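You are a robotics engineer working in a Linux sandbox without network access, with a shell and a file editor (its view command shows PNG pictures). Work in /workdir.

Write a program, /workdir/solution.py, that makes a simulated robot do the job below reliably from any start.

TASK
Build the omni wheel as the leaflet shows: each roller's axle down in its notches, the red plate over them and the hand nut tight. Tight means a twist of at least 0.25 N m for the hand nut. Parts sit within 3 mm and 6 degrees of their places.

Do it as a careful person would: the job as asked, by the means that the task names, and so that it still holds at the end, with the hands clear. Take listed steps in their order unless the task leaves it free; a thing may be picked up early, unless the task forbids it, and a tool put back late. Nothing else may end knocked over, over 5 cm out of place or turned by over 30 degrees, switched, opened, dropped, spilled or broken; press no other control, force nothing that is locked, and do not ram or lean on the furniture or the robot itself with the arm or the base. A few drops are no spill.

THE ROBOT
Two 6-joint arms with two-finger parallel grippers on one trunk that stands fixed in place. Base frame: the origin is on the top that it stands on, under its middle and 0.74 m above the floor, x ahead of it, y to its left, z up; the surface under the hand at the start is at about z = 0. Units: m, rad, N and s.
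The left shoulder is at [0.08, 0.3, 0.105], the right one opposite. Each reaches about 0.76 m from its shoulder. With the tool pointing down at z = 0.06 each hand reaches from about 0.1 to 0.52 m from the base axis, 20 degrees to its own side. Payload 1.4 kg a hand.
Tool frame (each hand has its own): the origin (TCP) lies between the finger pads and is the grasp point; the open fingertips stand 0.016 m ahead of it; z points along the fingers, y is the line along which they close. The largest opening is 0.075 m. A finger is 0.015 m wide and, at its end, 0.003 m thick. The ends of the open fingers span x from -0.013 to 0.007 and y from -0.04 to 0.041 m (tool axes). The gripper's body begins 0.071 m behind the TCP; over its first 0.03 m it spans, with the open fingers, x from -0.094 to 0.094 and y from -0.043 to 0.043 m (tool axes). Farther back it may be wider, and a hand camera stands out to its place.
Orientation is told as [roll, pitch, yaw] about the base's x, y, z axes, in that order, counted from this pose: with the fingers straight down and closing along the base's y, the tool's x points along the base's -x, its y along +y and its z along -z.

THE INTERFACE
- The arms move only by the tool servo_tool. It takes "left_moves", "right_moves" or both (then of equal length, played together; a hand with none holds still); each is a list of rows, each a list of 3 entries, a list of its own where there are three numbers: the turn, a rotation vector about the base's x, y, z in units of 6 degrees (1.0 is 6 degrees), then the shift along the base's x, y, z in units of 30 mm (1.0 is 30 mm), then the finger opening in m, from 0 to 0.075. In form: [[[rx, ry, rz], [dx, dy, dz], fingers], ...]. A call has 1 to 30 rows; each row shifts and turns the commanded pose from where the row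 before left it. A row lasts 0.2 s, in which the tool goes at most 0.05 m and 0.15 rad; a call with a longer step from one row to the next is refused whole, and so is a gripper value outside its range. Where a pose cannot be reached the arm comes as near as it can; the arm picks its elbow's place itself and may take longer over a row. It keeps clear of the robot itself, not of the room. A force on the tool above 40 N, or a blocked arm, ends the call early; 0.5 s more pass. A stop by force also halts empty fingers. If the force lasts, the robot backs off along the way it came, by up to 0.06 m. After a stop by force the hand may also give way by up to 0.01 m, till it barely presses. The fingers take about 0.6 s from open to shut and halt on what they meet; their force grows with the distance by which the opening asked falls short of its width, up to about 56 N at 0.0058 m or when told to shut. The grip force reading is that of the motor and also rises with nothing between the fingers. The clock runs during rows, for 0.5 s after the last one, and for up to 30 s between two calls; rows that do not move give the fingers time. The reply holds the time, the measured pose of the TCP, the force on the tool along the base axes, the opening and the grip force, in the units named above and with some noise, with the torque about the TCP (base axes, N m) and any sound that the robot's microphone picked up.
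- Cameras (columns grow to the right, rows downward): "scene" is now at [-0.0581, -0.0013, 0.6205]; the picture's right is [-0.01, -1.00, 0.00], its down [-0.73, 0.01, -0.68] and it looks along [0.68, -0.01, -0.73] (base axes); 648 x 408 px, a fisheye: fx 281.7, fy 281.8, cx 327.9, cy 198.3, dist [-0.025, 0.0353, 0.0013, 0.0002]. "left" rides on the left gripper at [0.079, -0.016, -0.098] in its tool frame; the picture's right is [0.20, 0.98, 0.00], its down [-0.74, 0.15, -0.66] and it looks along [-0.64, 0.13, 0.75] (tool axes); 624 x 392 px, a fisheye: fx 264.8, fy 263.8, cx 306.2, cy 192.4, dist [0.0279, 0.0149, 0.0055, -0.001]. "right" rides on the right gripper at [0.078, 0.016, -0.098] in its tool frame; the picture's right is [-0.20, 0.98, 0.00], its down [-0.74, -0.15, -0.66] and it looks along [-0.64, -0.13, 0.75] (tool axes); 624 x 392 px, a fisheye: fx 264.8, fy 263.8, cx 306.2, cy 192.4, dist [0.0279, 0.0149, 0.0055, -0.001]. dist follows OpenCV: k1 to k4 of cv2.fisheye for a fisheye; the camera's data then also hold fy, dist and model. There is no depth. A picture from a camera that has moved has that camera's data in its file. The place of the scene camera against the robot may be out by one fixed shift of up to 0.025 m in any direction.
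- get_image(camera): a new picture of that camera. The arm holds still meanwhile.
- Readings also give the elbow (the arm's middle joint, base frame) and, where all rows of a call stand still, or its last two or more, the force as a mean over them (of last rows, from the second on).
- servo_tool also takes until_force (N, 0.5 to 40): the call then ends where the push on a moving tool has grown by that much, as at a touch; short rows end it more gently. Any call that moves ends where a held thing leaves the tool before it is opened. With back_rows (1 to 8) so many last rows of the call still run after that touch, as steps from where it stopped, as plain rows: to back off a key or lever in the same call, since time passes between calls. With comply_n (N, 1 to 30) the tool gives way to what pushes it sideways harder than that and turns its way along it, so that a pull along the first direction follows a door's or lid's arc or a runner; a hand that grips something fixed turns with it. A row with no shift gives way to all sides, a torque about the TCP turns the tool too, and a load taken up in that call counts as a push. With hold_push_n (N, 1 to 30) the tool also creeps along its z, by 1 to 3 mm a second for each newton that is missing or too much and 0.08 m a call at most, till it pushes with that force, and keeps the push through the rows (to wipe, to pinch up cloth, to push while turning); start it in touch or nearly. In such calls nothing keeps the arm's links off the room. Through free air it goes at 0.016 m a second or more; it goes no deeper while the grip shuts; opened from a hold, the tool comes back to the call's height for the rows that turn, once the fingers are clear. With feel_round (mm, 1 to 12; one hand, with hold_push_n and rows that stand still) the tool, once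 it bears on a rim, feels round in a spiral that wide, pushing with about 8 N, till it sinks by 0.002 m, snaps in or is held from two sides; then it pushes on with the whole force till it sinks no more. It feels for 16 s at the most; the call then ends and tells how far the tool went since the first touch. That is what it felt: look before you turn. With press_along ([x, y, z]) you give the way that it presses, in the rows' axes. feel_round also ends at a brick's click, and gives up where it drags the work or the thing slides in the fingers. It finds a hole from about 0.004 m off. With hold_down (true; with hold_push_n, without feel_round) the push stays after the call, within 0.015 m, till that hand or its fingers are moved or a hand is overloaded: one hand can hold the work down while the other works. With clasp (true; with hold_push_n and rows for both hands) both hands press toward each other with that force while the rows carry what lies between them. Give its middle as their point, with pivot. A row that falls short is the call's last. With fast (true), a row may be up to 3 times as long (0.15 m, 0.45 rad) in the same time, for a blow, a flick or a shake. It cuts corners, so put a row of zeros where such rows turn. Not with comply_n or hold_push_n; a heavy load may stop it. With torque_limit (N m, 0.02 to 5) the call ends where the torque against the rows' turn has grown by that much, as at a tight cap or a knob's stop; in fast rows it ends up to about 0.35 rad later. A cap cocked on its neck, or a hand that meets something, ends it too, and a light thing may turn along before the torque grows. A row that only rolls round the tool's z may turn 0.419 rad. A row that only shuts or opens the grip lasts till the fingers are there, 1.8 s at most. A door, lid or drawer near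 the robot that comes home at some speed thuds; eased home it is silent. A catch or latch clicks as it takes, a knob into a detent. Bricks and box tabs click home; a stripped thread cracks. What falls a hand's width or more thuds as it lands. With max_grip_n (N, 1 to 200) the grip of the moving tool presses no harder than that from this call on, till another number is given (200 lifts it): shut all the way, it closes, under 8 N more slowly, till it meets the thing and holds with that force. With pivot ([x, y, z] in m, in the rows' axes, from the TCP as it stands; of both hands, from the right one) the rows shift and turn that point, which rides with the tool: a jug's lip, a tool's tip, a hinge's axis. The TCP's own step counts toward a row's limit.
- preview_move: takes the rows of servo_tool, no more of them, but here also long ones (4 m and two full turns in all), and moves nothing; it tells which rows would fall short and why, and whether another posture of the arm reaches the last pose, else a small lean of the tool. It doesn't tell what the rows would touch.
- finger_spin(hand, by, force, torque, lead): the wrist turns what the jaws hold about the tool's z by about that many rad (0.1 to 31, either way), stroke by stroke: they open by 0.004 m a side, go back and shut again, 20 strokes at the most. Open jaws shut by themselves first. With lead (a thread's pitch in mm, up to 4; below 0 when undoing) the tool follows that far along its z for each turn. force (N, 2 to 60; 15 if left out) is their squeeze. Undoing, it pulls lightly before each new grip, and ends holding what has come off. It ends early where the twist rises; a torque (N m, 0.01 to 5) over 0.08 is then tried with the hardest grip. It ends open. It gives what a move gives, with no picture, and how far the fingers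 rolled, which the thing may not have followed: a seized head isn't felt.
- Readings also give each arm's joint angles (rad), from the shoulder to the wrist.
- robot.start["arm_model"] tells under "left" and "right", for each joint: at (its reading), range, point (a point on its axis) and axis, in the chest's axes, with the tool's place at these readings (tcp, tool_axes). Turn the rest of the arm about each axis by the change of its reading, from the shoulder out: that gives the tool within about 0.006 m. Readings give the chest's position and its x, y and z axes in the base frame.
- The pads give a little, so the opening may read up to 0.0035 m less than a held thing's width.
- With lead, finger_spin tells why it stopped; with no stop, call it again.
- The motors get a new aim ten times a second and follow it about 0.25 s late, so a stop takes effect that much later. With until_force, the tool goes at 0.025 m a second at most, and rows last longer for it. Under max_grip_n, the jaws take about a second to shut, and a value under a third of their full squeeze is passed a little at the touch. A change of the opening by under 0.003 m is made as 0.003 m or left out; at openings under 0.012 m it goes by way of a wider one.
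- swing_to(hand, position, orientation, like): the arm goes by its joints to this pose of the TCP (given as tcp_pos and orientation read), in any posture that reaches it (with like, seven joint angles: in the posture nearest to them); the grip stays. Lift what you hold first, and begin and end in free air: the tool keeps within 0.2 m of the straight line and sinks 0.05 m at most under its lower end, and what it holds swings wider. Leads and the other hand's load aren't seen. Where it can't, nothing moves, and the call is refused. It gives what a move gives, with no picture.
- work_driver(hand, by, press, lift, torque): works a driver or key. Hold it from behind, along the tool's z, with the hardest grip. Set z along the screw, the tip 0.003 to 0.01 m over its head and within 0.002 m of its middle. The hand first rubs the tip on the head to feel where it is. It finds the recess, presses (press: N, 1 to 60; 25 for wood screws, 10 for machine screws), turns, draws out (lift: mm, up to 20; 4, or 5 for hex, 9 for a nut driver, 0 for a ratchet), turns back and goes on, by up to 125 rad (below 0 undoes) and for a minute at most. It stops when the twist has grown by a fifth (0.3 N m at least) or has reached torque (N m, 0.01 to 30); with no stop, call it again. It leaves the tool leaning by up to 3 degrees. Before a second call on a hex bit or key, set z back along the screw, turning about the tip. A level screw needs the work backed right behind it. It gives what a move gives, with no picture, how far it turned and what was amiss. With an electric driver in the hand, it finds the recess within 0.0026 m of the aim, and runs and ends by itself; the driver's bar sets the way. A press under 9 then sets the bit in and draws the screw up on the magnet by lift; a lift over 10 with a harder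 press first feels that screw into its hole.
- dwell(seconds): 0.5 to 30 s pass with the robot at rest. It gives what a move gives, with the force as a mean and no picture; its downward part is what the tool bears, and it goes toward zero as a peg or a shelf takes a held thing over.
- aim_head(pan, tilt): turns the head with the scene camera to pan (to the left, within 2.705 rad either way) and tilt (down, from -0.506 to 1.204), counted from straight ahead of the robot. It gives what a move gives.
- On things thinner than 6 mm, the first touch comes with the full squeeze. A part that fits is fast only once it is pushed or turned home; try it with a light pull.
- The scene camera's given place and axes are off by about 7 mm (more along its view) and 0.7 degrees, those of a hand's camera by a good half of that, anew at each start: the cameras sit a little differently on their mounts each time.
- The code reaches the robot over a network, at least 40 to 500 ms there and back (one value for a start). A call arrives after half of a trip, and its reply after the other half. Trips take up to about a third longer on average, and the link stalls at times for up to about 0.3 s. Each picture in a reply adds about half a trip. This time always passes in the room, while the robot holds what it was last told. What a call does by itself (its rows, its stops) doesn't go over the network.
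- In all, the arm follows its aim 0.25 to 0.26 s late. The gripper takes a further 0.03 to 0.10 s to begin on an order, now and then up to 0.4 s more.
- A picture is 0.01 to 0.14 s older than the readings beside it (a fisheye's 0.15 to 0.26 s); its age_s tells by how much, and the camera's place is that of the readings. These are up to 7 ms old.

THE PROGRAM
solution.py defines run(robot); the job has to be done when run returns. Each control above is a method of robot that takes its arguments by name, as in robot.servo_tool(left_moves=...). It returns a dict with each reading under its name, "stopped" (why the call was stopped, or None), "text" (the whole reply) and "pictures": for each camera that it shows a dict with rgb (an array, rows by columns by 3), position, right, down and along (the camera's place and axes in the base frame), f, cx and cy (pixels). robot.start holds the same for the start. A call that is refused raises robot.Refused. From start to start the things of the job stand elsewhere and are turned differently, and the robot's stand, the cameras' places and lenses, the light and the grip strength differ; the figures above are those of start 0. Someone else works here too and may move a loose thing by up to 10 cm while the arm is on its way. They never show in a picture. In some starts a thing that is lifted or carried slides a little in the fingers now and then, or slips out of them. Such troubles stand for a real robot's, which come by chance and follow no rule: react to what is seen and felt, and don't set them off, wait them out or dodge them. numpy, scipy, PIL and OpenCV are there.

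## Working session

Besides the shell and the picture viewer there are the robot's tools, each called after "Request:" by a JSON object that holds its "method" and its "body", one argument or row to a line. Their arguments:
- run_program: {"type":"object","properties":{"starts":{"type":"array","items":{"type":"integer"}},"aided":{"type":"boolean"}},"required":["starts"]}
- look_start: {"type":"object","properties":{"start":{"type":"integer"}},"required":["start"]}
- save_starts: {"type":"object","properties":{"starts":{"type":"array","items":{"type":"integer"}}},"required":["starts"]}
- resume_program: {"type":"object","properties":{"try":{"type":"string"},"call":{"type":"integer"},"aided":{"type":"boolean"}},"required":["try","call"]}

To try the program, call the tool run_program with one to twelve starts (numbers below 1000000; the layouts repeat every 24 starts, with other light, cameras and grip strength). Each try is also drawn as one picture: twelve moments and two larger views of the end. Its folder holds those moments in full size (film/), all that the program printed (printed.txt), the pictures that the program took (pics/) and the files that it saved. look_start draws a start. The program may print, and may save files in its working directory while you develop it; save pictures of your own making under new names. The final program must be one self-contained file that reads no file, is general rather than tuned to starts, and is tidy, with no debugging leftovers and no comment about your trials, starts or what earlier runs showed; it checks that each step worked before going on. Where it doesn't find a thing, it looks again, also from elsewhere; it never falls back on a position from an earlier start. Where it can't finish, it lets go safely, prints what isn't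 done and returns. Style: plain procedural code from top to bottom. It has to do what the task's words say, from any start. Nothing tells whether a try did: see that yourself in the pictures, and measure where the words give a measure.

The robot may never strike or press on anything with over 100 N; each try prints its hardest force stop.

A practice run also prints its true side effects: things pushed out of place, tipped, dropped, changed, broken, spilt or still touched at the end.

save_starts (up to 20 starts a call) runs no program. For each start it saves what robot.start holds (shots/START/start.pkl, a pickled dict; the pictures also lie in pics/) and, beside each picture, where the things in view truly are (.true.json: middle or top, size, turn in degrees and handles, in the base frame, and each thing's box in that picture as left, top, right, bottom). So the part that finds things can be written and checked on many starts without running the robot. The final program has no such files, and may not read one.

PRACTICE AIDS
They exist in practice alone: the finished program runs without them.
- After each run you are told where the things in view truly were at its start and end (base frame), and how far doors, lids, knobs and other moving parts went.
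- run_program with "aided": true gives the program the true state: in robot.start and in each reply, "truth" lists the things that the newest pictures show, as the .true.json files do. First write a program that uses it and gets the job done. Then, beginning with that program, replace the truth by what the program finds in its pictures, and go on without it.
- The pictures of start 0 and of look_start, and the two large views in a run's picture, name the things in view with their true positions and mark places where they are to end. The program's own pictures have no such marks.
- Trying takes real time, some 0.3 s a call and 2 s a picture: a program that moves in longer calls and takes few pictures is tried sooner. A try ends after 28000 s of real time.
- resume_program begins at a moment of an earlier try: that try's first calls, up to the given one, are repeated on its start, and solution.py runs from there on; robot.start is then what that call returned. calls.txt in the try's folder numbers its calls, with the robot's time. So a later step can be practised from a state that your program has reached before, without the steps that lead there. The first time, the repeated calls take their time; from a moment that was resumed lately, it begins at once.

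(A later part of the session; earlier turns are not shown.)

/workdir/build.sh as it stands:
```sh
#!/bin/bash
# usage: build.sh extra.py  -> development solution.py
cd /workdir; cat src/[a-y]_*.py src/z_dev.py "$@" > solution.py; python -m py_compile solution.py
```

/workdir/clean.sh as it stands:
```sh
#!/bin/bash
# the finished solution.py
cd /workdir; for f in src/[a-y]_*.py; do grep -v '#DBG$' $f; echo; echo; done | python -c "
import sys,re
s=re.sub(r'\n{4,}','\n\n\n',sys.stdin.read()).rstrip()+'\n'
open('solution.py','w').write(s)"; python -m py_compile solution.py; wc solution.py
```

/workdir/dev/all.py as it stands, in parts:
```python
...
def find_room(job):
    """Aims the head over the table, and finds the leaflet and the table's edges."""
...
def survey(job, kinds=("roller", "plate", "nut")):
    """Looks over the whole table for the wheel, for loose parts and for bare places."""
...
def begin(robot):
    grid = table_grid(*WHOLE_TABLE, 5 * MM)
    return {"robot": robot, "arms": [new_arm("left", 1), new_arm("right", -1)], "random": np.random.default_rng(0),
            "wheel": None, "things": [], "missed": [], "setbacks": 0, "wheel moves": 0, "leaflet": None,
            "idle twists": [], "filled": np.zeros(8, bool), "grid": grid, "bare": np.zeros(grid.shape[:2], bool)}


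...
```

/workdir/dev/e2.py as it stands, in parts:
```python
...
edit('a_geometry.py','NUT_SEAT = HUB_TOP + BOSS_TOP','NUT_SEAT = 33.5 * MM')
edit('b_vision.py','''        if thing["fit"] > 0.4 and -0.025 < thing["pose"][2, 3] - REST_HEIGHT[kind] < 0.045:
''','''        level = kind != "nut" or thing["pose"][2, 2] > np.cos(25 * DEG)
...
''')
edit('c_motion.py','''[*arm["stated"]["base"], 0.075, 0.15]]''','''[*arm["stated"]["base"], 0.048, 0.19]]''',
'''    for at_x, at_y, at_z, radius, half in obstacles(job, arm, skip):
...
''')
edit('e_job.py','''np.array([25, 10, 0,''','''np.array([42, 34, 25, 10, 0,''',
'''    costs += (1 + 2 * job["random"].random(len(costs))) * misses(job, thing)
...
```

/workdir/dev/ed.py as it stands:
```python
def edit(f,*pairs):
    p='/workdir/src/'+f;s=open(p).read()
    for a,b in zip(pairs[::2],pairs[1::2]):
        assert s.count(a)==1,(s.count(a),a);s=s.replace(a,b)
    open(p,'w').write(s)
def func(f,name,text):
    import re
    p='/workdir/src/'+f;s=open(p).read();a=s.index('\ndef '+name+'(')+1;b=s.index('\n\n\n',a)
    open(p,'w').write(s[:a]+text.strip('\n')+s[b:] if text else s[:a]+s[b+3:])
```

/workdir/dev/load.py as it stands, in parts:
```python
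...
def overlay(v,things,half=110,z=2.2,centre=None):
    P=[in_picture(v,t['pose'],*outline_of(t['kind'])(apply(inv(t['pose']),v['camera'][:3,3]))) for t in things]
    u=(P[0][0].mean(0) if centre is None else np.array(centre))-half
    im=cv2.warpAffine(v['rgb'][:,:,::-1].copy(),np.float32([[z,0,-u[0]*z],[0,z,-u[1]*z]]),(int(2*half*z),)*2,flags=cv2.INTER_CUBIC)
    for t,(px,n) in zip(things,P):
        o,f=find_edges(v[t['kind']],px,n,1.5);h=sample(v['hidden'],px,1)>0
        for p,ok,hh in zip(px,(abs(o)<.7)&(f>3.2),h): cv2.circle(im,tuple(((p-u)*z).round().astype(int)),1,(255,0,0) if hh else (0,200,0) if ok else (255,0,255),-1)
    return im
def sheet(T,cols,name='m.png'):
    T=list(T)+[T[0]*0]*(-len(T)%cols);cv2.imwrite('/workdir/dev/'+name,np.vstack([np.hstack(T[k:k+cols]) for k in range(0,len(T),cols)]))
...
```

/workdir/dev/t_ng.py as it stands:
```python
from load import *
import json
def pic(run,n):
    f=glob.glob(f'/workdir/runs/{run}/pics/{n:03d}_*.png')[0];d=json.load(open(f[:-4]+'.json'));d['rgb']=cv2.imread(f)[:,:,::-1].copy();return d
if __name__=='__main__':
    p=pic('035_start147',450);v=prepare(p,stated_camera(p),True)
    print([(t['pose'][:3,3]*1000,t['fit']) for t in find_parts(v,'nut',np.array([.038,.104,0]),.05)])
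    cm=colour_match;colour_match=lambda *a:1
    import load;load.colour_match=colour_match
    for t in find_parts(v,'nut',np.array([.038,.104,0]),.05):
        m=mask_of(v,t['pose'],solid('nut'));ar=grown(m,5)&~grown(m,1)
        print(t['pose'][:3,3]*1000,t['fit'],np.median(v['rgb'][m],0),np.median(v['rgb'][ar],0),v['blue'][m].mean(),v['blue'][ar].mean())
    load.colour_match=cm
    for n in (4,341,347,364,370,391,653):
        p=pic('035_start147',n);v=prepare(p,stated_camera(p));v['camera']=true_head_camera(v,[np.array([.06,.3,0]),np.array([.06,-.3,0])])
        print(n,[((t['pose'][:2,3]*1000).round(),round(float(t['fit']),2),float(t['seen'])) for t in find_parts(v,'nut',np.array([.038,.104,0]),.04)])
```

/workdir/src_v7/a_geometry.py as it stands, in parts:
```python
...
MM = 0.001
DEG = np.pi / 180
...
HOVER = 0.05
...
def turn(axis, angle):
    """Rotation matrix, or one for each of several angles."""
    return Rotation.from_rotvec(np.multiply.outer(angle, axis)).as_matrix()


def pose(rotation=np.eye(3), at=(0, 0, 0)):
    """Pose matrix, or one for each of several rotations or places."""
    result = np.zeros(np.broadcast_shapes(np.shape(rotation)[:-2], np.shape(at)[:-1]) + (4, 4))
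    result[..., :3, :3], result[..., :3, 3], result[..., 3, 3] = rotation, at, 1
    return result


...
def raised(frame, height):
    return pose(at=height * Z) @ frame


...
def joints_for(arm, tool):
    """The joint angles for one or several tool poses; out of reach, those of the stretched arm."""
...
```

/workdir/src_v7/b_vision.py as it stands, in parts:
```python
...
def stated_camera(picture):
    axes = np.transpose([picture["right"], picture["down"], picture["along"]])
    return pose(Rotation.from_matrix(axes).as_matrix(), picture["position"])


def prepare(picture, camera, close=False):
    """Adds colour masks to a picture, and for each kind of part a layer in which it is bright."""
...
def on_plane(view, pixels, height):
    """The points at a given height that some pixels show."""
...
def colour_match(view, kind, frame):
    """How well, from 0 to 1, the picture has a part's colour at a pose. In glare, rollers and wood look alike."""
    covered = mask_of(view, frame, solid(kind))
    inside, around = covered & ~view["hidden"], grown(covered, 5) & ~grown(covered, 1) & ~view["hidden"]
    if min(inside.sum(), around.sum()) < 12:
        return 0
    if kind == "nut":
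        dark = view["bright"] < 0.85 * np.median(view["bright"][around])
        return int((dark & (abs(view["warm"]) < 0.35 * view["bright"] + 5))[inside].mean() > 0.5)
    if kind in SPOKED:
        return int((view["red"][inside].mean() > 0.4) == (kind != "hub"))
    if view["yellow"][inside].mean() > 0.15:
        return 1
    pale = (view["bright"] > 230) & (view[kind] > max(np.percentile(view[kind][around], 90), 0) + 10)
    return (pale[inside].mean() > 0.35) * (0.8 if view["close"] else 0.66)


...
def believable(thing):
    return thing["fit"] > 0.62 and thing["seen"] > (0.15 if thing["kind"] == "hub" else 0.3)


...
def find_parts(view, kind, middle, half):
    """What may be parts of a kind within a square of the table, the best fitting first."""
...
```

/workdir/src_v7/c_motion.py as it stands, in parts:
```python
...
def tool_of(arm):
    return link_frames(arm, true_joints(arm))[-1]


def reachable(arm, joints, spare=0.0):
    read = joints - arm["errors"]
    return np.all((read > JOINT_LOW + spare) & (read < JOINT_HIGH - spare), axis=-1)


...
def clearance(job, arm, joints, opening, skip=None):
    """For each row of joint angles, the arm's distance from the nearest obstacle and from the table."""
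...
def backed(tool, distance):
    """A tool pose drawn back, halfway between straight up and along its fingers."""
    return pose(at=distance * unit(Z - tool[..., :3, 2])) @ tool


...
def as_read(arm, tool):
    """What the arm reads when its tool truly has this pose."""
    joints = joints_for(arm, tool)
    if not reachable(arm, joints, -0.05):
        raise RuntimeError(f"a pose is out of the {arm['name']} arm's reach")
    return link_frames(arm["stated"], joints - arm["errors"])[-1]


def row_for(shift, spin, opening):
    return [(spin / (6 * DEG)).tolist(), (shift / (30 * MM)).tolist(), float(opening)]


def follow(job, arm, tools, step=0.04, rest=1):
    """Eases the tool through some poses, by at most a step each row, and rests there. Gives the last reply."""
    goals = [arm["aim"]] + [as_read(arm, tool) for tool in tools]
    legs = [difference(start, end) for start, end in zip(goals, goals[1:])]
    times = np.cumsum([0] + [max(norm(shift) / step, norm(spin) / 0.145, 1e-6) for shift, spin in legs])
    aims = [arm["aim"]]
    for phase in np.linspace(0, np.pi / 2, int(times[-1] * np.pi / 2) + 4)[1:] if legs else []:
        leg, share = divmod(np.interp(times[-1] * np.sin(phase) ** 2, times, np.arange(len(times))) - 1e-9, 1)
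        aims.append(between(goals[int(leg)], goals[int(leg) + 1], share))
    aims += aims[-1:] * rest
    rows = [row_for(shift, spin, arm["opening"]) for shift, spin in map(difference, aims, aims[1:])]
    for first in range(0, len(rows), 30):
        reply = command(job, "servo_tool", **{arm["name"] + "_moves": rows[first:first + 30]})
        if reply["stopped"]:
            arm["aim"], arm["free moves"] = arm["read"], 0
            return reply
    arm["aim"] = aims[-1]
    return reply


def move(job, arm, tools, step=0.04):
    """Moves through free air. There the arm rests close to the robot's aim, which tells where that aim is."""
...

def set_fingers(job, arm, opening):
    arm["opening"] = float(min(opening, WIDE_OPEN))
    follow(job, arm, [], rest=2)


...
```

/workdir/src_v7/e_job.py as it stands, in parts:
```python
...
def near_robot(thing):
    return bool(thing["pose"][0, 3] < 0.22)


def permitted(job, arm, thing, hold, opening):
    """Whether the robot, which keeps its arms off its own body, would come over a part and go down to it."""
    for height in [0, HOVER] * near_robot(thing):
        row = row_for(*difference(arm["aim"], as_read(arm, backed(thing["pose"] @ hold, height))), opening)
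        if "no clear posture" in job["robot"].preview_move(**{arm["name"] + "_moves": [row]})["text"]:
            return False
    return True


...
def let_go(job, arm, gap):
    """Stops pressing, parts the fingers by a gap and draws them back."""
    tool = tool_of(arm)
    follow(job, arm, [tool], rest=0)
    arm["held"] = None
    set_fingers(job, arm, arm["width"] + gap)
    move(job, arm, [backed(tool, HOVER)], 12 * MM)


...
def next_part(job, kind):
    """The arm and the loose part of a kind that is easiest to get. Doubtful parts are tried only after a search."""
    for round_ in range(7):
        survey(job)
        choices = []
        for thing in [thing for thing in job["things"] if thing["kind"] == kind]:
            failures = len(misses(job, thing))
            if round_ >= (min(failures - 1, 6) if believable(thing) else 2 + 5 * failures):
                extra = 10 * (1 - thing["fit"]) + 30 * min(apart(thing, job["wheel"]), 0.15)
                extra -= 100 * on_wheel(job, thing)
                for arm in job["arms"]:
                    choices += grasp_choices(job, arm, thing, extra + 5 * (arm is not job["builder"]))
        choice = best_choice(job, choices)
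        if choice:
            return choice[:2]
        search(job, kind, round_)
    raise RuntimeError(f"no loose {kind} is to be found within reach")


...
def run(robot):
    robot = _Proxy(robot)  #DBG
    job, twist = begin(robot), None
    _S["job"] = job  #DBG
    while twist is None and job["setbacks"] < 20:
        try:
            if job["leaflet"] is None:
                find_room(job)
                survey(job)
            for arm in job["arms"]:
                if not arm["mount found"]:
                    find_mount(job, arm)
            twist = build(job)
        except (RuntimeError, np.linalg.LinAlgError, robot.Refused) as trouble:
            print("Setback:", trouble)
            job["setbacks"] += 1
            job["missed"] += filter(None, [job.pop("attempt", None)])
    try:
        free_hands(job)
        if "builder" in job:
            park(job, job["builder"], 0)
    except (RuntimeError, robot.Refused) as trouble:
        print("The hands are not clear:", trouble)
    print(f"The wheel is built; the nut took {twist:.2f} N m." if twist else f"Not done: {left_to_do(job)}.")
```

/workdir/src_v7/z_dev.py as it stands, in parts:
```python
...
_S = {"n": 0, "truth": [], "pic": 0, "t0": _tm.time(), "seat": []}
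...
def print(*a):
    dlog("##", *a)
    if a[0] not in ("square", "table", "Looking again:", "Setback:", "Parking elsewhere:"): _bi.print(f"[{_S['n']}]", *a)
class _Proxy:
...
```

```bash
cd /workdir/dev && grep -n -A4 "^def circle" ../src/a_geometry.py && python - <<'E'
from ed import *
edit('b_vision.py','''        dark = view["bright"] < 0.85 * np.median(view["bright"][around])
        return int((dark & (abs(view["warm"]) < 0.35 * view["bright"] + 5))[inside].mean() > 0.5)
''','''        grey = abs(view["warm"]) < 0.35 * view["bright"] + 5
        dark = grey & (view["bright"] < 0.85 * np.median(view["bright"][around]))
        glinting = grey & (view["warm"] > np.median(view["warm"][around]) + 10) & view["close"]
        return max(dark[inside].mean() > 0.5, 0.8 * ((dark | glinting)[inside].mean() > 0.8))
''')
edit('c_motion.py','''def follow(job, arm, tools, step=0.04, rest=1):''','''def preview(job, arm, tools, opening):
    """What the robot, which keeps its arms off its own body, says about a way through some tool poses."""
    goals = [arm["aim"]] + [as_read(arm, tool) for tool in tools]
    rows = [row_for(shift, spin, opening) for shift, spin in map(difference, goals, goals[1:])]
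    return job["robot"].preview_move(**{arm["name"] + "_moves": rows})["text"]


def follow(job, arm, tools, step=0.04, rest=1):''',
'''def set_fingers(job, arm, opening):''','''def raise_hand(job, arm):
    """Lifts a hand clear of the table; toward the side with most room, if the robot's own body is in the way."""
    tool = tool_of(arm)
    straight = [raised(tool, min(20 * MM, 0.09 - tool[2, 3])), backed(tool, 0.11 - tool[2, 3])]
    slants = turn(Z, np.arange(8) * 45 * DEG) @ X
    gaps, _ = clearance(job, arm, joints_for(arm, pose(at=30 * MM * (slants + Z)) @ tool), arm["width"])
    for slant in [np.zeros(3), *slants[np.argsort(-gaps)]]:
        way = [pose(at=slant * (stop - tool)[2, 3]) @ stop for stop in straight]
        way = [stop for stop in way if reachable(arm, joints_for(arm, stop))]
        if way and "robot's body" not in preview(job, arm, way, arm["opening"]):
            return move(job, arm, way, 12 * MM)


def set_fingers(job, arm, opening):''')
func('e_job.py','permitted','''
def permitted(job, arm, thing, hold, opening):
    """Whether the robot would come over a part and go down to it."""
    tools = [backed(thing["pose"] @ hold, height) for height in [0, HOVER] * near_robot(thing)]
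    return not any("no clear posture" in preview(job, arm, [tool], opening) for tool in tools)
''')
edit('e_job.py','''        tool = tool_of(arm)
        ways = [raised(tool, min(20 * MM, 0.09 - tool[2, 3])), backed(tool, 0.11 - tool[2, 3])]
        if tool[2, 3] < 0.085:
            move(job, arm, [way for way in ways if reachable(arm, joints_for(arm, way))], 12 * MM)
''','''        if tool_of(arm)[2, 3] < 0.085:
            raise_hand(job, arm)
''','''            if round_ >= (min(failures - 1, 6) if believable(thing) else 2 + 5 * failures):
''','''            doubt = failures - 1 if believable(thing) else 2 * failures + 15 * (0.7 - thing["fit"])
            if round_ >= min(doubt, 6):
''','job["setbacks"] < 20','job["setbacks"] < 30')
E
python t_ng.py | head -3; python - <<'E'
import os;os.chdir('/workdir/dev')
import sys;sys.path.insert(0,'.')
from t_ng import *
import random
random.seed(1)
fs=[f for f in glob.glob('/workdir/runs/03[345]_start*/pics/*_[rl]*.png')];random.shuffle(fs)
import load
cm=load.colour_match
def cm2(v,k,f):
    r=cm(v,k,f);last.append(r);return r
T=[];n=0
for f in fs[:260]:
    d=json.load(open(f[:-4]+'.json'));d['rgb']=cv2.imread(f)[:,:,::-1].copy();v=prepare(d,stated_camera(d),True)
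    mid=on_plane(v,np.array([[312.,150]]),0)[0]
    if not np.isfinite(mid).all() or norm(mid-v['camera'][:3,3])>.5: continue
    n+=1
    for t in find_parts(v,'nut',mid,.06):
        if cm(v,'nut',t['pose'])==.8 and t['fit']>.5: print(f.split('runs/')[1],round(t['fit'],2));T.append(overlay(v,[t],70,1.6))
print(n,len(T))
if T: sheet(T[:18],6)
E
```

```text
146:def circle(radius, centre=(0, 0)):
147-    angles = np.arange(48) * 7.5 * DEG
148-    return radius * np.c_[np.cos(angles), np.sin(angles)] + centre
149-
150-
[(array([ 28.8, 116.4,   7.8]), np.float64(0.7144654088050315))]
[ 28.8 116.4   7.8] 0.8930817610062893 [125. 117. 107.] [102. 111. 115.] 0.01187178472497032 0.35432230522945574
[ 52.2 167.   -9.4] 0.40547445255474457 [80. 90. 99.] [ 92. 102. 110.] 0.6767485822306238 0.8009950248756219
260 0
```

```bash
cd /workdir && cat > dev/x_up.py <<'E'
def run(robot):
    job = begin(_Proxy(robot)); _S["job"] = job
    find_room(job); survey(job)
    arm = job["arms"][0]; arm["opening"] = 0.0
    print(tool_of(arm)[:3, 3] * 1000)
    raise_hand(job, arm)
    print(tool_of(arm)[:3, 3] * 1000, arm["width"])
E
./build.sh dev/x_up.py
```

```text
(no output)
```

Request:
{"method": "resume_program", "body": {
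  "try": "035_start150",
  "call": 235
}}

```text
start 150: the program crashed; ended at 456 s after 4 calls; force stops 0; side effects: omni roller is still touched; picture: runs/038_start150/film.png
truly, at the start (base frame, m): omni wheel hub middle [0.365, -0.12, 0.026], turned -45.0 degrees; rubber roller middle [0.184, -0.134, 0.012], turned 27.0 degrees; rubber roller middle [0.296, -0.027, 0.012], turned 17.0 degrees; rubber roller middle [-0.014, 0.216, 0.012], turned 99.0 degrees; rubber roller middle [0.105, 0.069, 0.012], turned 173.0 degrees; rubber roller middle [0.441, -0.225, 0.012], turned -99.0 degrees; rubber roller middle [0.595, -0.332, 0.012], turned 6.0 degrees; rubber roller middle [0.301, -0.331, 0.012], turned -146.0 degrees; rubber roller middle [0.233, -0.184, 0.012], turned -117.0 degrees; clamp plate middle [0.674, -0.438, 0.009], turned 121.0 degrees; hand nut middle [0.224, 0.155, 0.009], turned 124.0 degrees; roller rack middle [0.473, -0.326, 0.004], turned -45.0 degrees; leaflet middle [0.531, 0.063, 0.133], turned -34.0 degrees; roller rack middle [0.169, -0.022, 0.004], turned -45.0 degrees
truly, at the end (base frame, m): omni wheel hub middle [0.365, -0.12, 0.026], turned -45.0 degrees; rubber roller middle [0.324, -0.161, 0.014], turned -45.0 degrees; rubber roller middle [0.366, -0.063, 0.014], turned 0.0 degrees; rubber roller middle [-0.015, 0.213, 0.022], turned 99.0 degrees; rubber roller middle [0.406, -0.079, 0.014], turned 135.0 degrees; rubber roller middle [0.424, -0.12, 0.014], turned -90.0 degrees; rubber roller middle [0.407, -0.161, 0.014], turned 45.0 degrees; rubber roller middle [0.308, -0.12, 0.014], turned -90.0 degrees; rubber roller middle [0.325, -0.079, 0.014], turned -135.0 degrees; clamp plate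 middle [0.674, -0.438, 0.009], turned 121.0 degrees; hand nut middle [0.224, 0.155, 0.009], turned 124.0 degrees; roller rack middle [0.473, -0.326, 0.004], turned -45.0 degrees; roller rack middle [0.169, -0.022, 0.004], turned -45.0 degrees
Traceback (most recent call last):
  File "solution.py", line 1697, in run
    print(tool_of(arm)[:3, 3] * 1000)
    ~~~~~^^^^^^^^^^^^^^^^^^^^^^^^^^^^
  File "solution.py", line 1637, in print
    if a[0] not in ("square", "table", "Looking again:", "Setback:", "Parking elsewhere:"): _bi.print(f"[{_S['n']}]", *a)
       ^^^^^^^^^^^^^^^^^^^^^^^^^^^^^^^^^^^^^^^^^^^^^^^^^^^^^^^^^^^^^^^^^^^^^^^^^^^^^^^^^^^
ValueError: The truth value of an array with more than one element is ambiguous. Use a.any() or a.all()
```

```bash
cd /workdir && cut -c1-200 runs/038_start150/dbg.txt | head -30; ./clean.sh; awk 'length>120' solution.py | wc -l; python -m pyflakes solution.py 2>&1 | head
```

```text
[1]   > aim_h r 0 0.0 {'pan': -0.15, 'tilt': 1.0} t 451.9 [ 304.6 -382.7  130.6] F [1.7, -0.5, 0.6] Tz 0.01 w 0.0746 
[2]   > dwell r 0 0.0 {'seconds': 0.5} t 453.4 [ 304.6 -382.7  130.6] F [1.3, -0.1, 0.9] Tz -0.01 w 0.0746 
[3] ## table [40.  9. 17. 35.] [0.6 0.4 0.2 1. ] [0.7 0.7 0. ]
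[4] survey h0.95[ 368. -121.] n0.75[225. 156.] n0.56[ 686. -393.] p0.98[ 688. -446.]
[4] ## [  8.8 208.1  36.1]
 1600 10800 81716 solution.py
0
python3.13: No module named pyflakes
```

```bash
cd /workdir && sed -i 's/print(tool_of/print("at", tool_of/' dev/x_up.py && ./build.sh dev/x_up.py
```

```text
(no output)
```

Request:
{"method": "resume_program", "body": {
  "try": "035_start150",
  "call": 235
}}

```text
start 150: the program ran to its end; ended at 461 s after 7 calls; force stops 0; side effects: omni roller is still touched; picture: runs/039_start150/film.png
truly, at the start (base frame, m): omni wheel hub middle [0.365, -0.12, 0.026], turned -45.0 degrees; rubber roller middle [0.184, -0.134, 0.012], turned 27.0 degrees; rubber roller middle [0.296, -0.027, 0.012], turned 17.0 degrees; rubber roller middle [-0.014, 0.216, 0.012], turned 99.0 degrees; rubber roller middle [0.105, 0.069, 0.012], turned 173.0 degrees; rubber roller middle [0.441, -0.225, 0.012], turned -99.0 degrees; rubber roller middle [0.595, -0.332, 0.012], turned 6.0 degrees; rubber roller middle [0.301, -0.331, 0.012], turned -146.0 degrees; rubber roller middle [0.233, -0.184, 0.012], turned -117.0 degrees; clamp plate middle [0.674, -0.438, 0.009], turned 121.0 degrees; hand nut middle [0.224, 0.155, 0.009], turned 124.0 degrees; roller rack middle [0.473, -0.326, 0.004], turned -45.0 degrees; leaflet middle [0.531, 0.063, 0.133], turned -34.0 degrees; roller rack middle [0.169, -0.022, 0.004], turned -45.0 degrees
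truly, at the end (base frame, m): omni wheel hub middle [0.365, -0.12, 0.026], turned -45.0 degrees; rubber roller middle [0.324, -0.161, 0.014], turned -45.0 degrees; rubber roller middle [0.366, -0.063, 0.014], turned 0.0 degrees; rubber roller middle [-0.034, 0.214, 0.043], turned 99.0 degrees; rubber roller middle [0.406, -0.079, 0.014], turned 135.0 degrees; rubber roller middle [0.424, -0.12, 0.014], turned -90.0 degrees; rubber roller middle [0.407, -0.161, 0.014], turned 45.0 degrees; rubber roller middle [0.308, -0.12, 0.014], turned -90.0 degrees; rubber roller middle [0.325, -0.079, 0.014], turned -135.0 degrees; clamp plate middle [0.674, -0.438, 0.009], turned 121.0 degrees; hand nut middle [0.224, 0.155, 0.009], turned 124.0 degrees; roller rack middle [0.473, -0.326, 0.004], turned -45.0 degrees; roller rack middle [0.169, -0.022, 0.004], turned -45.0 degrees
[4] at [  8.8 208.1  36.1]
[7] at [ -9.9 208.6  57.1] 0.0399
```

```bash
cd /workdir && cut -c1-200 runs/039_start150/dbg.txt | tail -n +5 | head -30; ./clean.sh; cp solution.py sol_clean_040.py; rm -rf src_v8; cp -r src src_v8; grep -c "debug\|DBG" solution.py
```

```text
[4] ## at [  8.8 208.1  36.1]
[5]   > preview d 0.0 rad; another posture of the arm reaches the last pose)
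[6]   > preview every row is in reach
[7]   > servo l 7 [-20.1  -0.   20.1]  t 460.5 [ -9.9 208.6  57.1] F [1.8, 0.5, -0.7] Tz -0.03 w 0.0399 
[7] lag [1.3 0.5 1. ] [-0.2  0.1 -0.1]
[7] ## at [ -9.9 208.6  57.1] 0.0399
 1600 10800 81716 solution.py
0
```

Request:
{"method": "run_program", "body": {
  "starts": [171,173,174,179,183,160,161,162,163,164,165,167]
}}

```text
start 171: the program ran to its end; ended at 872 s after 437 calls; force stops 0; side effects: none; picture: runs/040_start171/film.png
truly, at the start (base frame, m): omni wheel hub middle [0.309, -0.296, 0.026], turned 52.0 degrees; rubber roller middle [0.245, -0.133, 0.012], turned -6.0 degrees; rubber roller middle [0.134, -0.14, 0.012], turned -7.0 degrees; rubber roller middle [0.454, -0.139, 0.012], turned -92.0 degrees; rubber roller middle [0.376, -0.106, 0.012], turned -50.0 degrees; rubber roller middle [0.708, -0.264, 0.012], turned -136.0 degrees; rubber roller middle [0.575, -0.363, 0.012], turned -97.0 degrees; rubber roller middle [0.625, -0.276, 0.012], turned -97.0 degrees; rubber roller middle [0.392, -0.197, 0.012], turned -68.0 degrees; clamp plate middle [0.563, -0.578, 0.009], turned -20.0 degrees; hand nut middle [0.038, 0.104, 0.009], turned -61.0 degrees; roller rack middle [0.473, -0.326, 0.004], turned -45.0 degrees; leaflet middle [0.481, 0.097, 0.133], turned -53.0 degrees; roller rack middle [0.169, -0.022, 0.004], turned -45.0 degrees
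truly, at the end (base frame, m): omni wheel hub middle [0.315, -0.295, 0.026], turned -23.0 degrees; rubber roller middle [0.368, -0.318, 0.014], turned -113.0 degrees; rubber roller middle [0.368, -0.273, 0.014], turned -68.0 degrees; rubber roller middle [0.337, -0.242, 0.014], turned 157.0 degrees; rubber roller middle [0.292, -0.349, 0.014], turned 157.0 degrees; rubber roller middle [0.293, -0.241, 0.014], turned -158.0 degrees; rubber roller middle [0.261, -0.317, 0.014], turned 112.0 degrees; rubber roller middle [0.261, -0.273, 0.014], turned 67.0 degrees; rubber roller middle [0.337, -0.349, 0.014], turned -158.0 degrees; clamp plate middle [0.315, -0.295, 0.026], turned -113.0 degrees; hand nut middle [0.315, -0.295, 0.044], turned -47.0 degrees; roller rack middle [0.473, -0.326, 0.004], turned -45.0 degrees; roller rack middle [0.169, -0.022, 0.004], turned -45.0 degrees; leaflet middle [0.481, 0.097, 0.133], turned -53.0 degrees
The wheel is built; the nut took 0.48 N m.

start 173: the program ran to its end; ended at 1007 s after 466 calls; force stops 0; side effects: none; picture: runs/040_start173/film.png
truly, at the start (base frame, m): omni wheel hub middle [0.308, -0.277, 0.026], turned -56.0 degrees; rubber roller middle [0.486, -0.203, 0.012], turned -168.0 degrees; rubber roller middle [0.379, -0.119, 0.012], turned -126.0 degrees; rubber roller middle [0.115, -0.02, 0.012], turned -169.0 degrees; rubber roller middle [0.393, -0.201, 0.012], turned -96.0 degrees; rubber roller middle [0.417, -0.434, 0.012], turned -106.0 degrees; rubber roller middle [0.585, -0.278, 0.012], turned -65.0 degrees; rubber roller middle [0.777, -0.349, 0.012], turned -167.0 degrees; rubber roller middle [0.521, -0.509, 0.012], turned -134.0 degrees; clamp plate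 middle [0.626, -0.596, 0.009], turned -49.0 degrees; hand nut middle [0.261, 0.122, 0.009], turned 161.0 degrees; roller rack middle [0.508, -0.361, 0.004], turned -45.0 degrees; leaflet middle [0.626, -0.05, 0.133], turned -37.0 degrees; roller rack middle [0.204, -0.057, 0.004], turned -45.0 degrees
truly, at the end (base frame, m): omni wheel hub middle [0.307, -0.281, 0.026], turned 178.0 degrees; rubber roller middle [0.346, -0.324, 0.014], turned -137.0 degrees; rubber roller middle [0.364, -0.284, 0.014], turned 88.0 degrees; rubber roller middle [0.304, -0.339, 0.014], turned -3.0 degrees; rubber roller middle [0.264, -0.32, 0.014], turned 132.0 degrees; rubber roller middle [0.249, -0.278, 0.014], turned 87.0 degrees; rubber roller middle [0.268, -0.238, 0.014], turned 43.0 degrees; rubber roller middle [0.35, -0.242, 0.014], turned -48.0 degrees; rubber roller middle [0.309, -0.223, 0.014], turned -3.0 degrees; clamp plate middle [0.307, -0.281, 0.026], turned 177.0 degrees; hand nut middle [0.307, -0.281, 0.044], turned -24.0 degrees; roller rack middle [0.508, -0.361, 0.004], turned -45.0 degrees; roller rack middle [0.204, -0.057, 0.004], turned -45.0 degrees
Setback: the roller is not where it was last seen
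The wheel is built; the nut took 0.43 N m.

start 174: the program ran to its end; ended at 952 s after 476 calls; force stops 0; side effects: none; picture: runs/040_start174/film.png
truly, at the start (base frame, m): omni wheel hub middle [0.365, -0.12, 0.026], turned -45.0 degrees; rubber roller middle [0.184, -0.134, 0.012], turned 27.0 degrees; rubber roller middle [0.296, -0.027, 0.012], turned 17.0 degrees; rubber roller middle [-0.014, 0.216, 0.012], turned 99.0 degrees; rubber roller middle [0.105, 0.069, 0.012], turned 173.0 degrees; rubber roller middle [0.441, -0.225, 0.012], turned -99.0 degrees; rubber roller middle [0.595, -0.332, 0.012], turned 6.0 degrees; rubber roller middle [0.301, -0.331, 0.012], turned -146.0 degrees; rubber roller middle [0.233, -0.184, 0.012], turned -117.0 degrees; clamp plate middle [0.674, -0.438, 0.009], turned 121.0 degrees; hand nut middle [0.224, 0.155, 0.009], turned 124.0 degrees; roller rack middle [0.473, -0.326, 0.004], turned -45.0 degrees; leaflet middle [0.531, 0.063, 0.133], turned -34.0 degrees; roller rack middle [0.169, -0.022, 0.004], turned -45.0 degrees
truly, at the end (base frame, m): omni wheel hub middle [0.36, -0.115, 0.026], turned -128.0 degrees; rubber roller middle [0.314, -0.08, 0.014], turned -127.0 degrees; rubber roller middle [0.417, -0.108, 0.014], turned -83.0 degrees; rubber roller middle [0.302, -0.123, 0.014], turned 97.0 degrees; rubber roller middle [0.406, -0.151, 0.014], turned 52.0 degrees; rubber roller middle [0.367, -0.173, 0.014], turned -173.0 degrees; rubber roller middle [0.324, -0.162, 0.014], turned -38.0 degrees; rubber roller middle [0.353, -0.058, 0.014], turned -173.0 degrees; rubber roller middle [0.395, -0.069, 0.014], turned 142.0 degrees; clamp plate middle [0.36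, -0.116, 0.026], turned 143.0 degrees; hand nut middle [0.36, -0.115, 0.044], turned 94.0 degrees; roller rack middle [0.473, -0.326, 0.004], turned -45.0 degrees; roller rack middle [0.169, -0.022, 0.004], turned -45.0 degrees; leaflet middle [0.531, 0.063, 0.133], turned -34.0 degrees
The wheel is built; the nut took 0.46 N m.

start 179: the program ran to its end; ended at 947 s after 430 calls; force stops 0; side effects: none; picture: runs/040_start179/film.png
truly, at the start (base frame, m): omni wheel hub middle [0.325, -0.243, 0.026], turned -56.0 degrees; rubber roller middle [0.092, 0.089, 0.012], turned 169.0 degrees; rubber roller middle [0.292, -0.057, 0.012], turned 2.0 degrees; rubber roller middle [0.226, 0.101, 0.012], turned 82.0 degrees; rubber roller middle [0.271, -0.122, 0.012], turned -26.0 degrees; rubber roller middle [0.213, -0.278, 0.012], turned 140.0 degrees; rubber roller middle [0.379, -0.354, 0.012], turned -155.0 degrees; rubber roller middle [0.419, -0.235, 0.012], turned -103.0 degrees; clamp plate middle [0.687, -0.568, 0.009], turned 24.0 degrees; hand nut middle [0.237, 0.002, 0.009], turned 114.0 degrees; roller rack middle [0.491, -0.316, 0.004], turned -49.0 degrees; leaflet middle [0.505, -0.03, 0.133], turned -50.0 degrees; roller rack middle [0.169, -0.093, 0.004], turned -45.0 degrees
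truly, at the end (base frame, m): omni wheel hub middle [0.327, -0.246, 0.026], turned 147.0 degrees; rubber roller middle [0.295, -0.294, 0.014], turned -33.0 degrees; rubber roller middle [0.315, -0.189, 0.014], turned -169.0 degrees; rubber roller middle [0.376, -0.277, 0.014], turned -123.0 degrees; rubber roller middle [0.339, -0.302, 0.014], turned -168.0 degrees; rubber roller middle [0.359, -0.197, 0.014], turned -33.0 degrees; rubber roller middle [0.278, -0.214, 0.014], turned 57.0 degrees; rubber roller middle [0.384, -0.234, 0.014], turned 102.0 degrees; rubber roller middle [0.27, -0.257, 0.014], turned 102.0 degrees; clamp plate middle [0.327, -0.246, 0.026], turned -123.0 degrees; hand nut middle [0.327, -0.246, 0.044], turned -53.0 degrees; roller rack middle [0.491, -0.316, 0.004], turned -49.0 degrees; roller rack middle [0.169, -0.093, 0.004], turned -45.0 degrees; leaflet middle [0.505, -0.03, 0.133], turned -50.0 degrees
The wheel is built; the nut took 0.45 N m.

start 183: the program ran to its end; ended at 818 s after 432 calls; force stops 0; side effects: none; picture: runs/040_start183/film.png
truly, at the start (base frame, m): omni wheel hub middle [0.39, -0.188, 0.026], turned -17.0 degrees; rubber roller middle [0.297, 0.063, 0.012], turned -20.0 degrees; rubber roller middle [0.043, 0.073, 0.012], turned -9.0 degrees; rubber roller middle [0.126, 0.058, 0.012], turned -103.0 degrees; rubber roller middle [0.076, -0.097, 0.012], turned 128.0 degrees; rubber roller middle [0.222, -0.122, 0.012], turned 154.0 degrees; rubber roller middle [0.586, -0.248, 0.012], turned -12.0 degrees; rubber roller middle [0.413, -0.436, 0.012], turned 115.0 degrees; rubber roller middle [0.297, -0.32, 0.012], turned -123.0 degrees; clamp plate middle [0.691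, -0.394, 0.009], turned -109.0 degrees; hand nut middle [0.308, -0.02, 0.009], turned 106.0 degrees; roller rack middle [0.473, -0.326, 0.004], turned -45.0 degrees; leaflet middle [0.6, -0.019, 0.133], turned -51.0 degrees; roller rack middle [0.169, -0.022, 0.004], turned -45.0 degrees
truly, at the end (base frame, m): omni wheel hub middle [0.39, -0.184, 0.026], turned -113.0 degrees; rubber roller middle [0.412, -0.239, 0.014], turned -158.0 degrees; rubber roller middle [0.368, -0.238, 0.014], turned -23.0 degrees; rubber roller middle [0.444, -0.163, 0.014], turned 112.0 degrees; rubber roller middle [0.336, -0.206, 0.014], turned -68.0 degrees; rubber roller middle [0.369, -0.131, 0.014], turned 22.0 degrees; rubber roller middle [0.443, -0.208, 0.014], turned -113.0 degrees; rubber roller middle [0.337, -0.162, 0.014], turned 67.0 degrees; rubber roller middle [0.413, -0.132, 0.014], turned 157.0 degrees; clamp plate middle [0.39, -0.184, 0.026], turned 157.0 degrees; hand nut middle [0.39, -0.184, 0.044], turned 129.0 degrees; roller rack middle [0.473, -0.326, 0.004], turned -45.0 degrees; roller rack middle [0.169, -0.022, 0.004], turned -45.0 degrees; leaflet middle [0.6, -0.019, 0.133], turned -51.0 degrees
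The wheel is built; the nut took 0.43 N m.

start 160: the program ran to its end; ended at 970 s after 415 calls; force stops 0; side effects: none; picture: runs/040_start160/film.png
truly, at the start (base frame, m): omni wheel hub middle [0.356, -0.1, 0.026], turned 139.0 degrees; rubber roller middle [0.32, -0.223, 0.012], turned -112.0 degrees; rubber roller middle [0.255, -0.167, 0.012], turned 117.0 degrees; rubber roller middle [0.072, 0.071, 0.012], turned 23.0 degrees; rubber roller middle [0.457, -0.197, 0.012], turned 134.0 degrees; rubber roller middle [0.357, -0.438, 0.012], turned 168.0 degrees; rubber roller middle [0.458, -0.466, 0.012], turned -108.0 degrees; rubber roller middle [0.265, -0.369, 0.012], turned 18.0 degrees; rubber roller middle [0.519, -0.502, 0.012], turned 141.0 degrees; clamp plate middle [0.631, -0.432, 0.009], turned 71.0 degrees; hand nut middle [0.277, 0.079, 0.009], turned 141.0 degrees; leaflet middle [0.559, -0.03, 0.133], turned -45.0 degrees; roller rack middle [0.169, -0.022, 0.004], turned -45.0 degrees; roller rack middle [0.473, -0.326, 0.004], turned -45.0 degrees
truly, at the end (base frame, m): omni wheel hub middle [0.358, -0.11, 0.026], turned -86.0 degrees; rubber roller middle [0.402, -0.147, 0.014], turned 49.0 degrees; rubber roller middle [0.416, -0.105, 0.014], turned -86.0 degrees; rubber roller middle [0.314, -0.072, 0.014], turned -131.0 degrees; rubber roller middle [0.353, -0.052, 0.014], turned 4.0 degrees; rubber roller middle [0.396, -0.066, 0.014], turned -41.0 degrees; rubber roller middle [0.362, -0.167, 0.014], turned -176.0 degrees; rubber roller middle [0.3, -0.115, 0.014], turned -86.0 degrees; rubber roller middle [0.32, -0.154, 0.014], turned -41.0 degrees; clamp plate middle [0.358, -0.11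, 0.026], turned -86.0 degrees; hand nut middle [0.358, -0.11, 0.044], turned -99.0 degrees; roller rack middle [0.473, -0.326, 0.004], turned -45.0 degrees; leaflet middle [0.559, -0.03, 0.133], turned -45.0 degrees; roller rack middle [0.169, -0.022, 0.004], turned -45.0 degrees
The wheel is built; the nut took 0.46 N m.

start 161: the program ran to its end; ended at 1780 s after 739 calls; force stops 0; side effects: none; picture: runs/040_start161/film.png
truly, at the start (base frame, m): omni wheel hub middle [0.315, -0.218, 0.026], turned -135.0 degrees; rubber roller middle [0.303, 0.021, 0.012], turned 145.0 degrees; rubber roller middle [0.345, -0.075, 0.012], turned -8.0 degrees; rubber roller middle [0.332, -0.355, 0.012], turned -142.0 degrees; rubber roller middle [0.406, -0.304, 0.012], turned -81.0 degrees; rubber roller middle [0.471, -0.243, 0.012], turned -130.0 degrees; rubber roller middle [0.564, -0.567, 0.012], turned -91.0 degrees; rubber roller middle [0.665, -0.632, 0.012], turned 57.0 degrees; rubber roller middle [0.679, -0.448, 0.012], turned -165.0 degrees; clamp plate middle [0.419, -0.601, 0.009], turned 67.0 degrees; hand nut middle [0.217, -0.31, 0.009], turned 91.0 degrees; leaflet middle [0.579, -0.092, 0.133], turned -49.0 degrees; roller rack middle [0.473, -0.397, 0.004], turned -45.0 degrees; roller rack middle [0.169, -0.093, 0.004], turned -45.0 degrees
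truly, at the end (base frame, m): omni wheel hub middle [0.32, -0.229, 0.026], turned 60.0 degrees; rubber roller middle [0.264, -0.244, 0.014], turned -75.0 degrees; rubber roller middle [0.334, -0.285, 0.014], turned -165.0 degrees; rubber roller middle [0.269, -0.2, 0.014], turned 60.0 degrees; rubber roller middle [0.29, -0.279, 0.014], turned 150.0 degrees; rubber roller middle [0.369, -0.258, 0.014], turned 60.0 degrees; rubber roller middle [0.305, -0.174, 0.014], turned -165.0 degrees; rubber roller middle [0.349, -0.179, 0.014], turned -31.0 degrees; rubber roller middle [0.375, -0.214, 0.014], turned 104.0 degrees; clamp plate middle [0.32, -0.229, 0.026], turned -30.0 degrees; hand nut middle [0.32, -0.229, 0.044], turned -58.0 degrees; roller rack middle [0.473, -0.397, 0.004], turned -45.0 degrees; roller rack middle [0.169, -0.093, 0.004], turned -45.0 degrees; leaflet middle [0.579, -0.092, 0.133], turned -49.0 degrees
Setback: the roller is not where it was last seen
Setback: the roller is not where it was last seen
Setback: the roller is not where it was last seen
Setback: the roller is not where it was last seen
Setback: the roller is not where it was last seen
Setback: the roller is not where it was last seen
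Setback: the roller is not where it was last seen
Setback: the roller is not where it was last seen
Setback: the roller is not where it was last seen
Setback: the roller is not where it was last seen
Setback: the roller is not where it was last seen
Setback: the roller is not where it was last seen
Setback: the roller is not where it was last seen
Setback: the roller is not where it was last seen
Setback: the roller is not where it was last seen
Setback: the roller is not where it was last seen
Setback: the roller is not where it was last seen
Setback: the roller is not where it was last seen
Setback: the roller is not where it was last seen
Setback: the roller is not where it was last seen
Setback: the roller is not where it was last seen
The wheel is built; the nut took 0.45 N m.

start 162: the program ran to its end; ended at 839 s after 419 calls; force stops 0; side effects: none; picture: runs/040_start162/film.png
truly, at the start (base frame, m): omni wheel hub middle [0.332, -0.197, 0.026], turned -46.0 degrees; rubber roller middle [0.089, 0.041, 0.012], turned 172.0 degrees; rubber roller middle [0.368, -0.085, 0.012], turned -149.0 degrees; rubber roller middle [0.201, 0.152, 0.012], turned -39.0 degrees; rubber roller middle [0.402, -0.273, 0.012], turned -38.0 degrees; rubber roller middle [0.224, -0.244, 0.012], turned 87.0 degrees; rubber roller middle [0.625, -0.319, 0.012], turned -117.0 degrees; rubber roller middle [0.253, -0.32, 0.012], turned -122.0 degrees; rubber roller middle [0.326, -0.425, 0.012], turned -130.0 degrees; clamp plate middle [0.726, -0.392, 0.009], turned 39.0 degrees; hand nut middle [0.281, 0.054, 0.009], turned 50.0 degrees; roller rack middle [0.473, -0.326, 0.004], turned -45.0 degrees; leaflet middle [0.615, -0.03, 0.133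], turned -56.0 degrees; roller rack middle [0.169, -0.022, 0.004], turned -45.0 degrees
truly, at the end (base frame, m): omni wheel hub middle [0.339, -0.199, 0.026], turned -175.0 degrees; rubber roller middle [0.335, -0.142, 0.014], turned 5.0 degrees; rubber roller middle [0.397, -0.195, 0.014], turned 95.0 degrees; rubber roller middle [0.344, -0.257, 0.014], turned -175.0 degrees; rubber roller middle [0.295, -0.162, 0.014], turned -130.0 degrees; rubber roller middle [0.377, -0.155, 0.014], turned -40.0 degrees; rubber roller middle [0.383, -0.237, 0.014], turned -130.0 degrees; rubber roller middle [0.301, -0.244, 0.014], turned 140.0 degrees; rubber roller middle [0.281, -0.204, 0.014], turned 95.0 degrees; clamp plate middle [0.339, -0.199, 0.026], turned 5.0 degrees; hand nut middle [0.339, -0.199, 0.044], turned -80.0 degrees; roller rack middle [0.473, -0.326, 0.004], turned -45.0 degrees; roller rack middle [0.169, -0.022, 0.004], turned -45.0 degrees
The wheel is built; the nut took 0.40 N m.

start 163: the program ran to its end; ended at 922 s after 447 calls; force stops 0; side effects: none; picture: runs/040_start163/film.png
truly, at the start (base frame, m): omni wheel hub middle [0.36, -0.114, 0.026], turned -126.0 degrees; rubber roller middle [0.232, 0.069, 0.012], turned -18.0 degrees; rubber roller middle [0.189, 0.176, 0.012], turned 22.0 degrees; rubber roller middle [0.326, 0.119, 0.012], turned -115.0 degrees; rubber roller middle [0.393, -0.286, 0.012], turned 107.0 degrees; rubber roller middle [0.462, -0.19, 0.012], turned 20.0 degrees; rubber roller middle [0.289, -0.207, 0.012], turned -179.0 degrees; rubber roller middle [0.445, -0.504, 0.012], turned -149.0 degrees; rubber roller middle [0.339, -0.36, 0.012], turned -159.0 degrees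; clamp plate middle [0.681, -0.467, 0.009], turned 8.0 degrees; hand nut middle [0.275, 0.045, 0.009], turned 102.0 degrees; roller rack middle [0.508, -0.361, 0.004], turned -45.0 degrees; roller rack middle [0.157, -0.081, 0.004], turned -19.0 degrees; leaflet middle [0.649, -0.043, 0.133], turned -43.0 degrees
truly, at the end (base frame, m): omni wheel hub middle [0.373, -0.132, 0.026], turned 93.0 degrees; rubber roller middle [0.37, -0.074, 0.014], turned -177.0 degrees; rubber roller middle [0.376, -0.19, 0.014], turned -178.0 degrees; rubber roller middle [0.416, -0.171, 0.014], turned 47.0 degrees; rubber roller middle [0.412, -0.089, 0.014], turned -43.0 degrees; rubber roller middle [0.315, -0.135, 0.014], turned -87.0 degrees; rubber roller middle [0.431, -0.13, 0.014], turned -87.0 degrees; rubber roller middle [0.334, -0.175, 0.014], turned 138.0 degrees; rubber roller middle [0.33, -0.093, 0.014], turned 48.0 degrees; clamp plate middle [0.373, -0.132, 0.026], turned -87.0 degrees; hand nut middle [0.373, -0.132, 0.044], turned -20.0 degrees; roller rack middle [0.508, -0.361, 0.004], turned -45.0 degrees; roller rack middle [0.157, -0.081, 0.004], turned -19.0 degrees; leaflet middle [0.649, -0.043, 0.133], turned -43.0 degrees
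The wheel is built; the nut took 0.42 N m.

start 164: the program ran to its end; ended at 995 s after 450 calls; force stops 0; side effects: none; picture: runs/040_start164/film.png
truly, at the start (base frame, m): omni wheel hub middle [0.432, -0.24, 0.026], turned 136.0 degrees; rubber roller middle [0.296, -0.092, 0.012], turned 165.0 degrees; rubber roller middle [0.275, -0.328, 0.012], turned 60.0 degrees; rubber roller middle [0.1, -0.113, 0.017], turned 68.0 degrees; rubber roller middle [0.1, 0.104, 0.012], turned -127.0 degrees; rubber roller middle [0.396, -0.406, 0.012], turned -58.0 degrees; rubber roller middle [0.311, -0.19, 0.012], turned -85.0 degrees; rubber roller middle [0.25, -0.253, 0.012], turned -25.0 degrees; rubber roller middle [0.572, -0.267, 0.012], turned -30.0 degrees; clamp plate middle [0.591, -0.605, 0.009], turned -160.0 degrees; hand nut middle [0.185, 0.01, 0.009], turned 15.0 degrees; roller rack middle [0.507, -0.369, 0.004], turned -46.0 degrees; leaflet middle [0.535, -0.064, 0.133], turned -48.0 degrees; roller rack middle [0.12, -0.127, 0.004], turned -14.0 degrees
truly, at the end (base frame, m): omni wheel hub middle [0.431, -0.247, 0.026], turned -64.0 degrees; rubber roller middle [0.378, -0.272, 0.014], turned -65.0 degrees; rubber roller middle [0.406, -0.194, 0.014], turned -155.0 degrees; rubber roller middle [0.456, -0.299, 0.014], turned -154.0 degrees; rubber roller middle [0.411, -0.301, 0.014], turned -20.0 degrees; rubber roller middle [0.483, -0.221, 0.014], turned 115.0 degrees; rubber roller middle [0.485, -0.266, 0.014], turned 70.0 degrees; rubber roller middle [0.45, -0.192, 0.014], turned 161.0 degrees; rubber roller middle [0.376, -0.227, 0.014], turned 70.0 degrees; clamp plate middle [0.431, -0.247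, 0.026], turned 26.0 degrees; hand nut middle [0.431, -0.247, 0.044], turned 133.0 degrees; roller rack middle [0.507, -0.369, 0.004], turned -46.0 degrees; roller rack middle [0.119, -0.126, 0.004], turned -14.0 degrees; leaflet middle [0.536, -0.063, 0.133], turned -48.0 degrees
The wheel is built; the nut took 0.39 N m.

start 165: the program ran to its end; ended at 933 s after 467 calls; force stops 0; side effects: none; picture: runs/040_start165/film.png
truly, at the start (base frame, m): omni wheel hub middle [0.272, -0.078, 0.026], turned 113.0 degrees; rubber roller middle [0.183, 0.246, 0.012], turned -50.0 degrees; rubber roller middle [0.254, 0.226, 0.012], turned 125.0 degrees; rubber roller middle [0.395, 0.154, 0.012], turned -140.0 degrees; rubber roller middle [0.135, 0.032, 0.012], turned 178.0 degrees; rubber roller middle [0.102, -0.111, 0.012], turned 84.0 degrees; rubber roller middle [0.258, -0.22, 0.012], turned 7.0 degrees; rubber roller middle [0.435, -0.323, 0.012], turned 144.0 degrees; rubber roller middle [0.047, -0.11, 0.012], turned 52.0 degrees; clamp plate middle [0.258, -0.548, 0.009], turned -108.0 degrees; hand nut middle [0.323, 0.265, 0.009], turned -149.0 degrees; roller rack middle [0.254, -0.315, 0.004], turned -90.0 degrees; roller rack middle [0.254, 0.115, 0.004], turned -90.0 degrees; leaflet middle [0.574, -0.014, 0.133], turned -103.0 degrees
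truly, at the end (base frame, m): omni wheel hub middle [0.279, -0.076, 0.026], turned 39.0 degrees; rubber roller middle [0.243, -0.031, 0.014], turned -141.0 degrees; rubber roller middle [0.273, -0.134, 0.014], turned -6.0 degrees; rubber roller middle [0.316, -0.121, 0.014], turned -141.0 degrees; rubber roller middle [0.337, -0.082, 0.014], turned 84.0 degrees; rubber roller middle [0.286, -0.019, 0.014], turned -6.0 degrees; rubber roller middle [0.234, -0.113, 0.014], turned -52.0 degrees; rubber roller middle [0.222, -0.07, 0.014], turned 83.0 degrees; rubber roller middle [0.325, -0.04, 0.014], turned -51.0 degrees; clamp plate middle [0.279, -0.076, 0.026], turned -51.0 degrees; hand nut middle [0.279, -0.076, 0.044], turned -176.0 degrees; roller rack middle [0.254, -0.315, 0.004], turned -90.0 degrees; leaflet middle [0.574, -0.014, 0.133], turned -103.0 degrees; roller rack middle [0.254, 0.115, 0.004], turned -90.0 degrees
The wheel is built; the nut took 0.44 N m.

start 167: the program ran to its end; ended at 1026 s after 451 calls; force stops 0; side effects: none; picture: runs/040_start167/film.png
truly, at the start (base frame, m): omni wheel hub middle [0.28, -0.268, 0.026], turned 16.0 degrees; rubber roller middle [0.324, 0.167, 0.012], turned 79.0 degrees; rubber roller middle [0.018, 0.132, 0.012], turned 28.0 degrees; rubber roller middle [0.429, -0.133, 0.012], turned 172.0 degrees; rubber roller middle [0.087, -0.141, 0.012], turned -81.0 degrees; rubber roller middle [0.15, -0.179, 0.012], turned 124.0 degrees; rubber roller middle [0.531, -0.233, 0.012], turned 19.0 degrees; rubber roller middle [0.448, -0.518, 0.012], turned -174.0 degrees; rubber roller middle [0.553, -0.337, 0.012], turned 89.0 degrees; clamp plate middle [0.726, -0.452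, 0.009], turned -62.0 degrees; hand nut middle [0.284, -0.052, 0.009], turned -102.0 degrees; roller rack middle [0.432, -0.39, 0.004], turned -28.0 degrees; leaflet middle [0.59, -0.059, 0.133], turned -37.0 degrees; roller rack middle [0.169, -0.022, 0.004], turned -45.0 degrees
truly, at the end (base frame, m): omni wheel hub middle [0.288, -0.271, 0.026], turned -77.0 degrees; rubber roller middle [0.239, -0.241, 0.014], turned -123.0 degrees; rubber roller middle [0.319, -0.223, 0.014], turned -33.0 degrees; rubber roller middle [0.337, -0.303, 0.014], turned 58.0 degrees; rubber roller middle [0.275, -0.215, 0.014], turned -168.0 degrees; rubber roller middle [0.3, -0.328, 0.014], turned 13.0 degrees; rubber roller middle [0.257, -0.321, 0.014], turned -32.0 degrees; rubber roller middle [0.231, -0.285, 0.014], turned 102.0 degrees; rubber roller middle [0.345, -0.259, 0.014], turned 103.0 degrees; clamp plate middle [0.288, -0.271, 0.026], turned -77.0 degrees; hand nut middle [0.288, -0.271, 0.044], turned 120.0 degrees; roller rack middle [0.432, -0.39, 0.004], turned -28.0 degrees; leaflet middle [0.59, -0.059, 0.133], turned -37.0 degrees; roller rack middle [0.169, -0.022, 0.004], turned -45.0 degrees
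The wheel is built; the nut took 0.45 N m.
```

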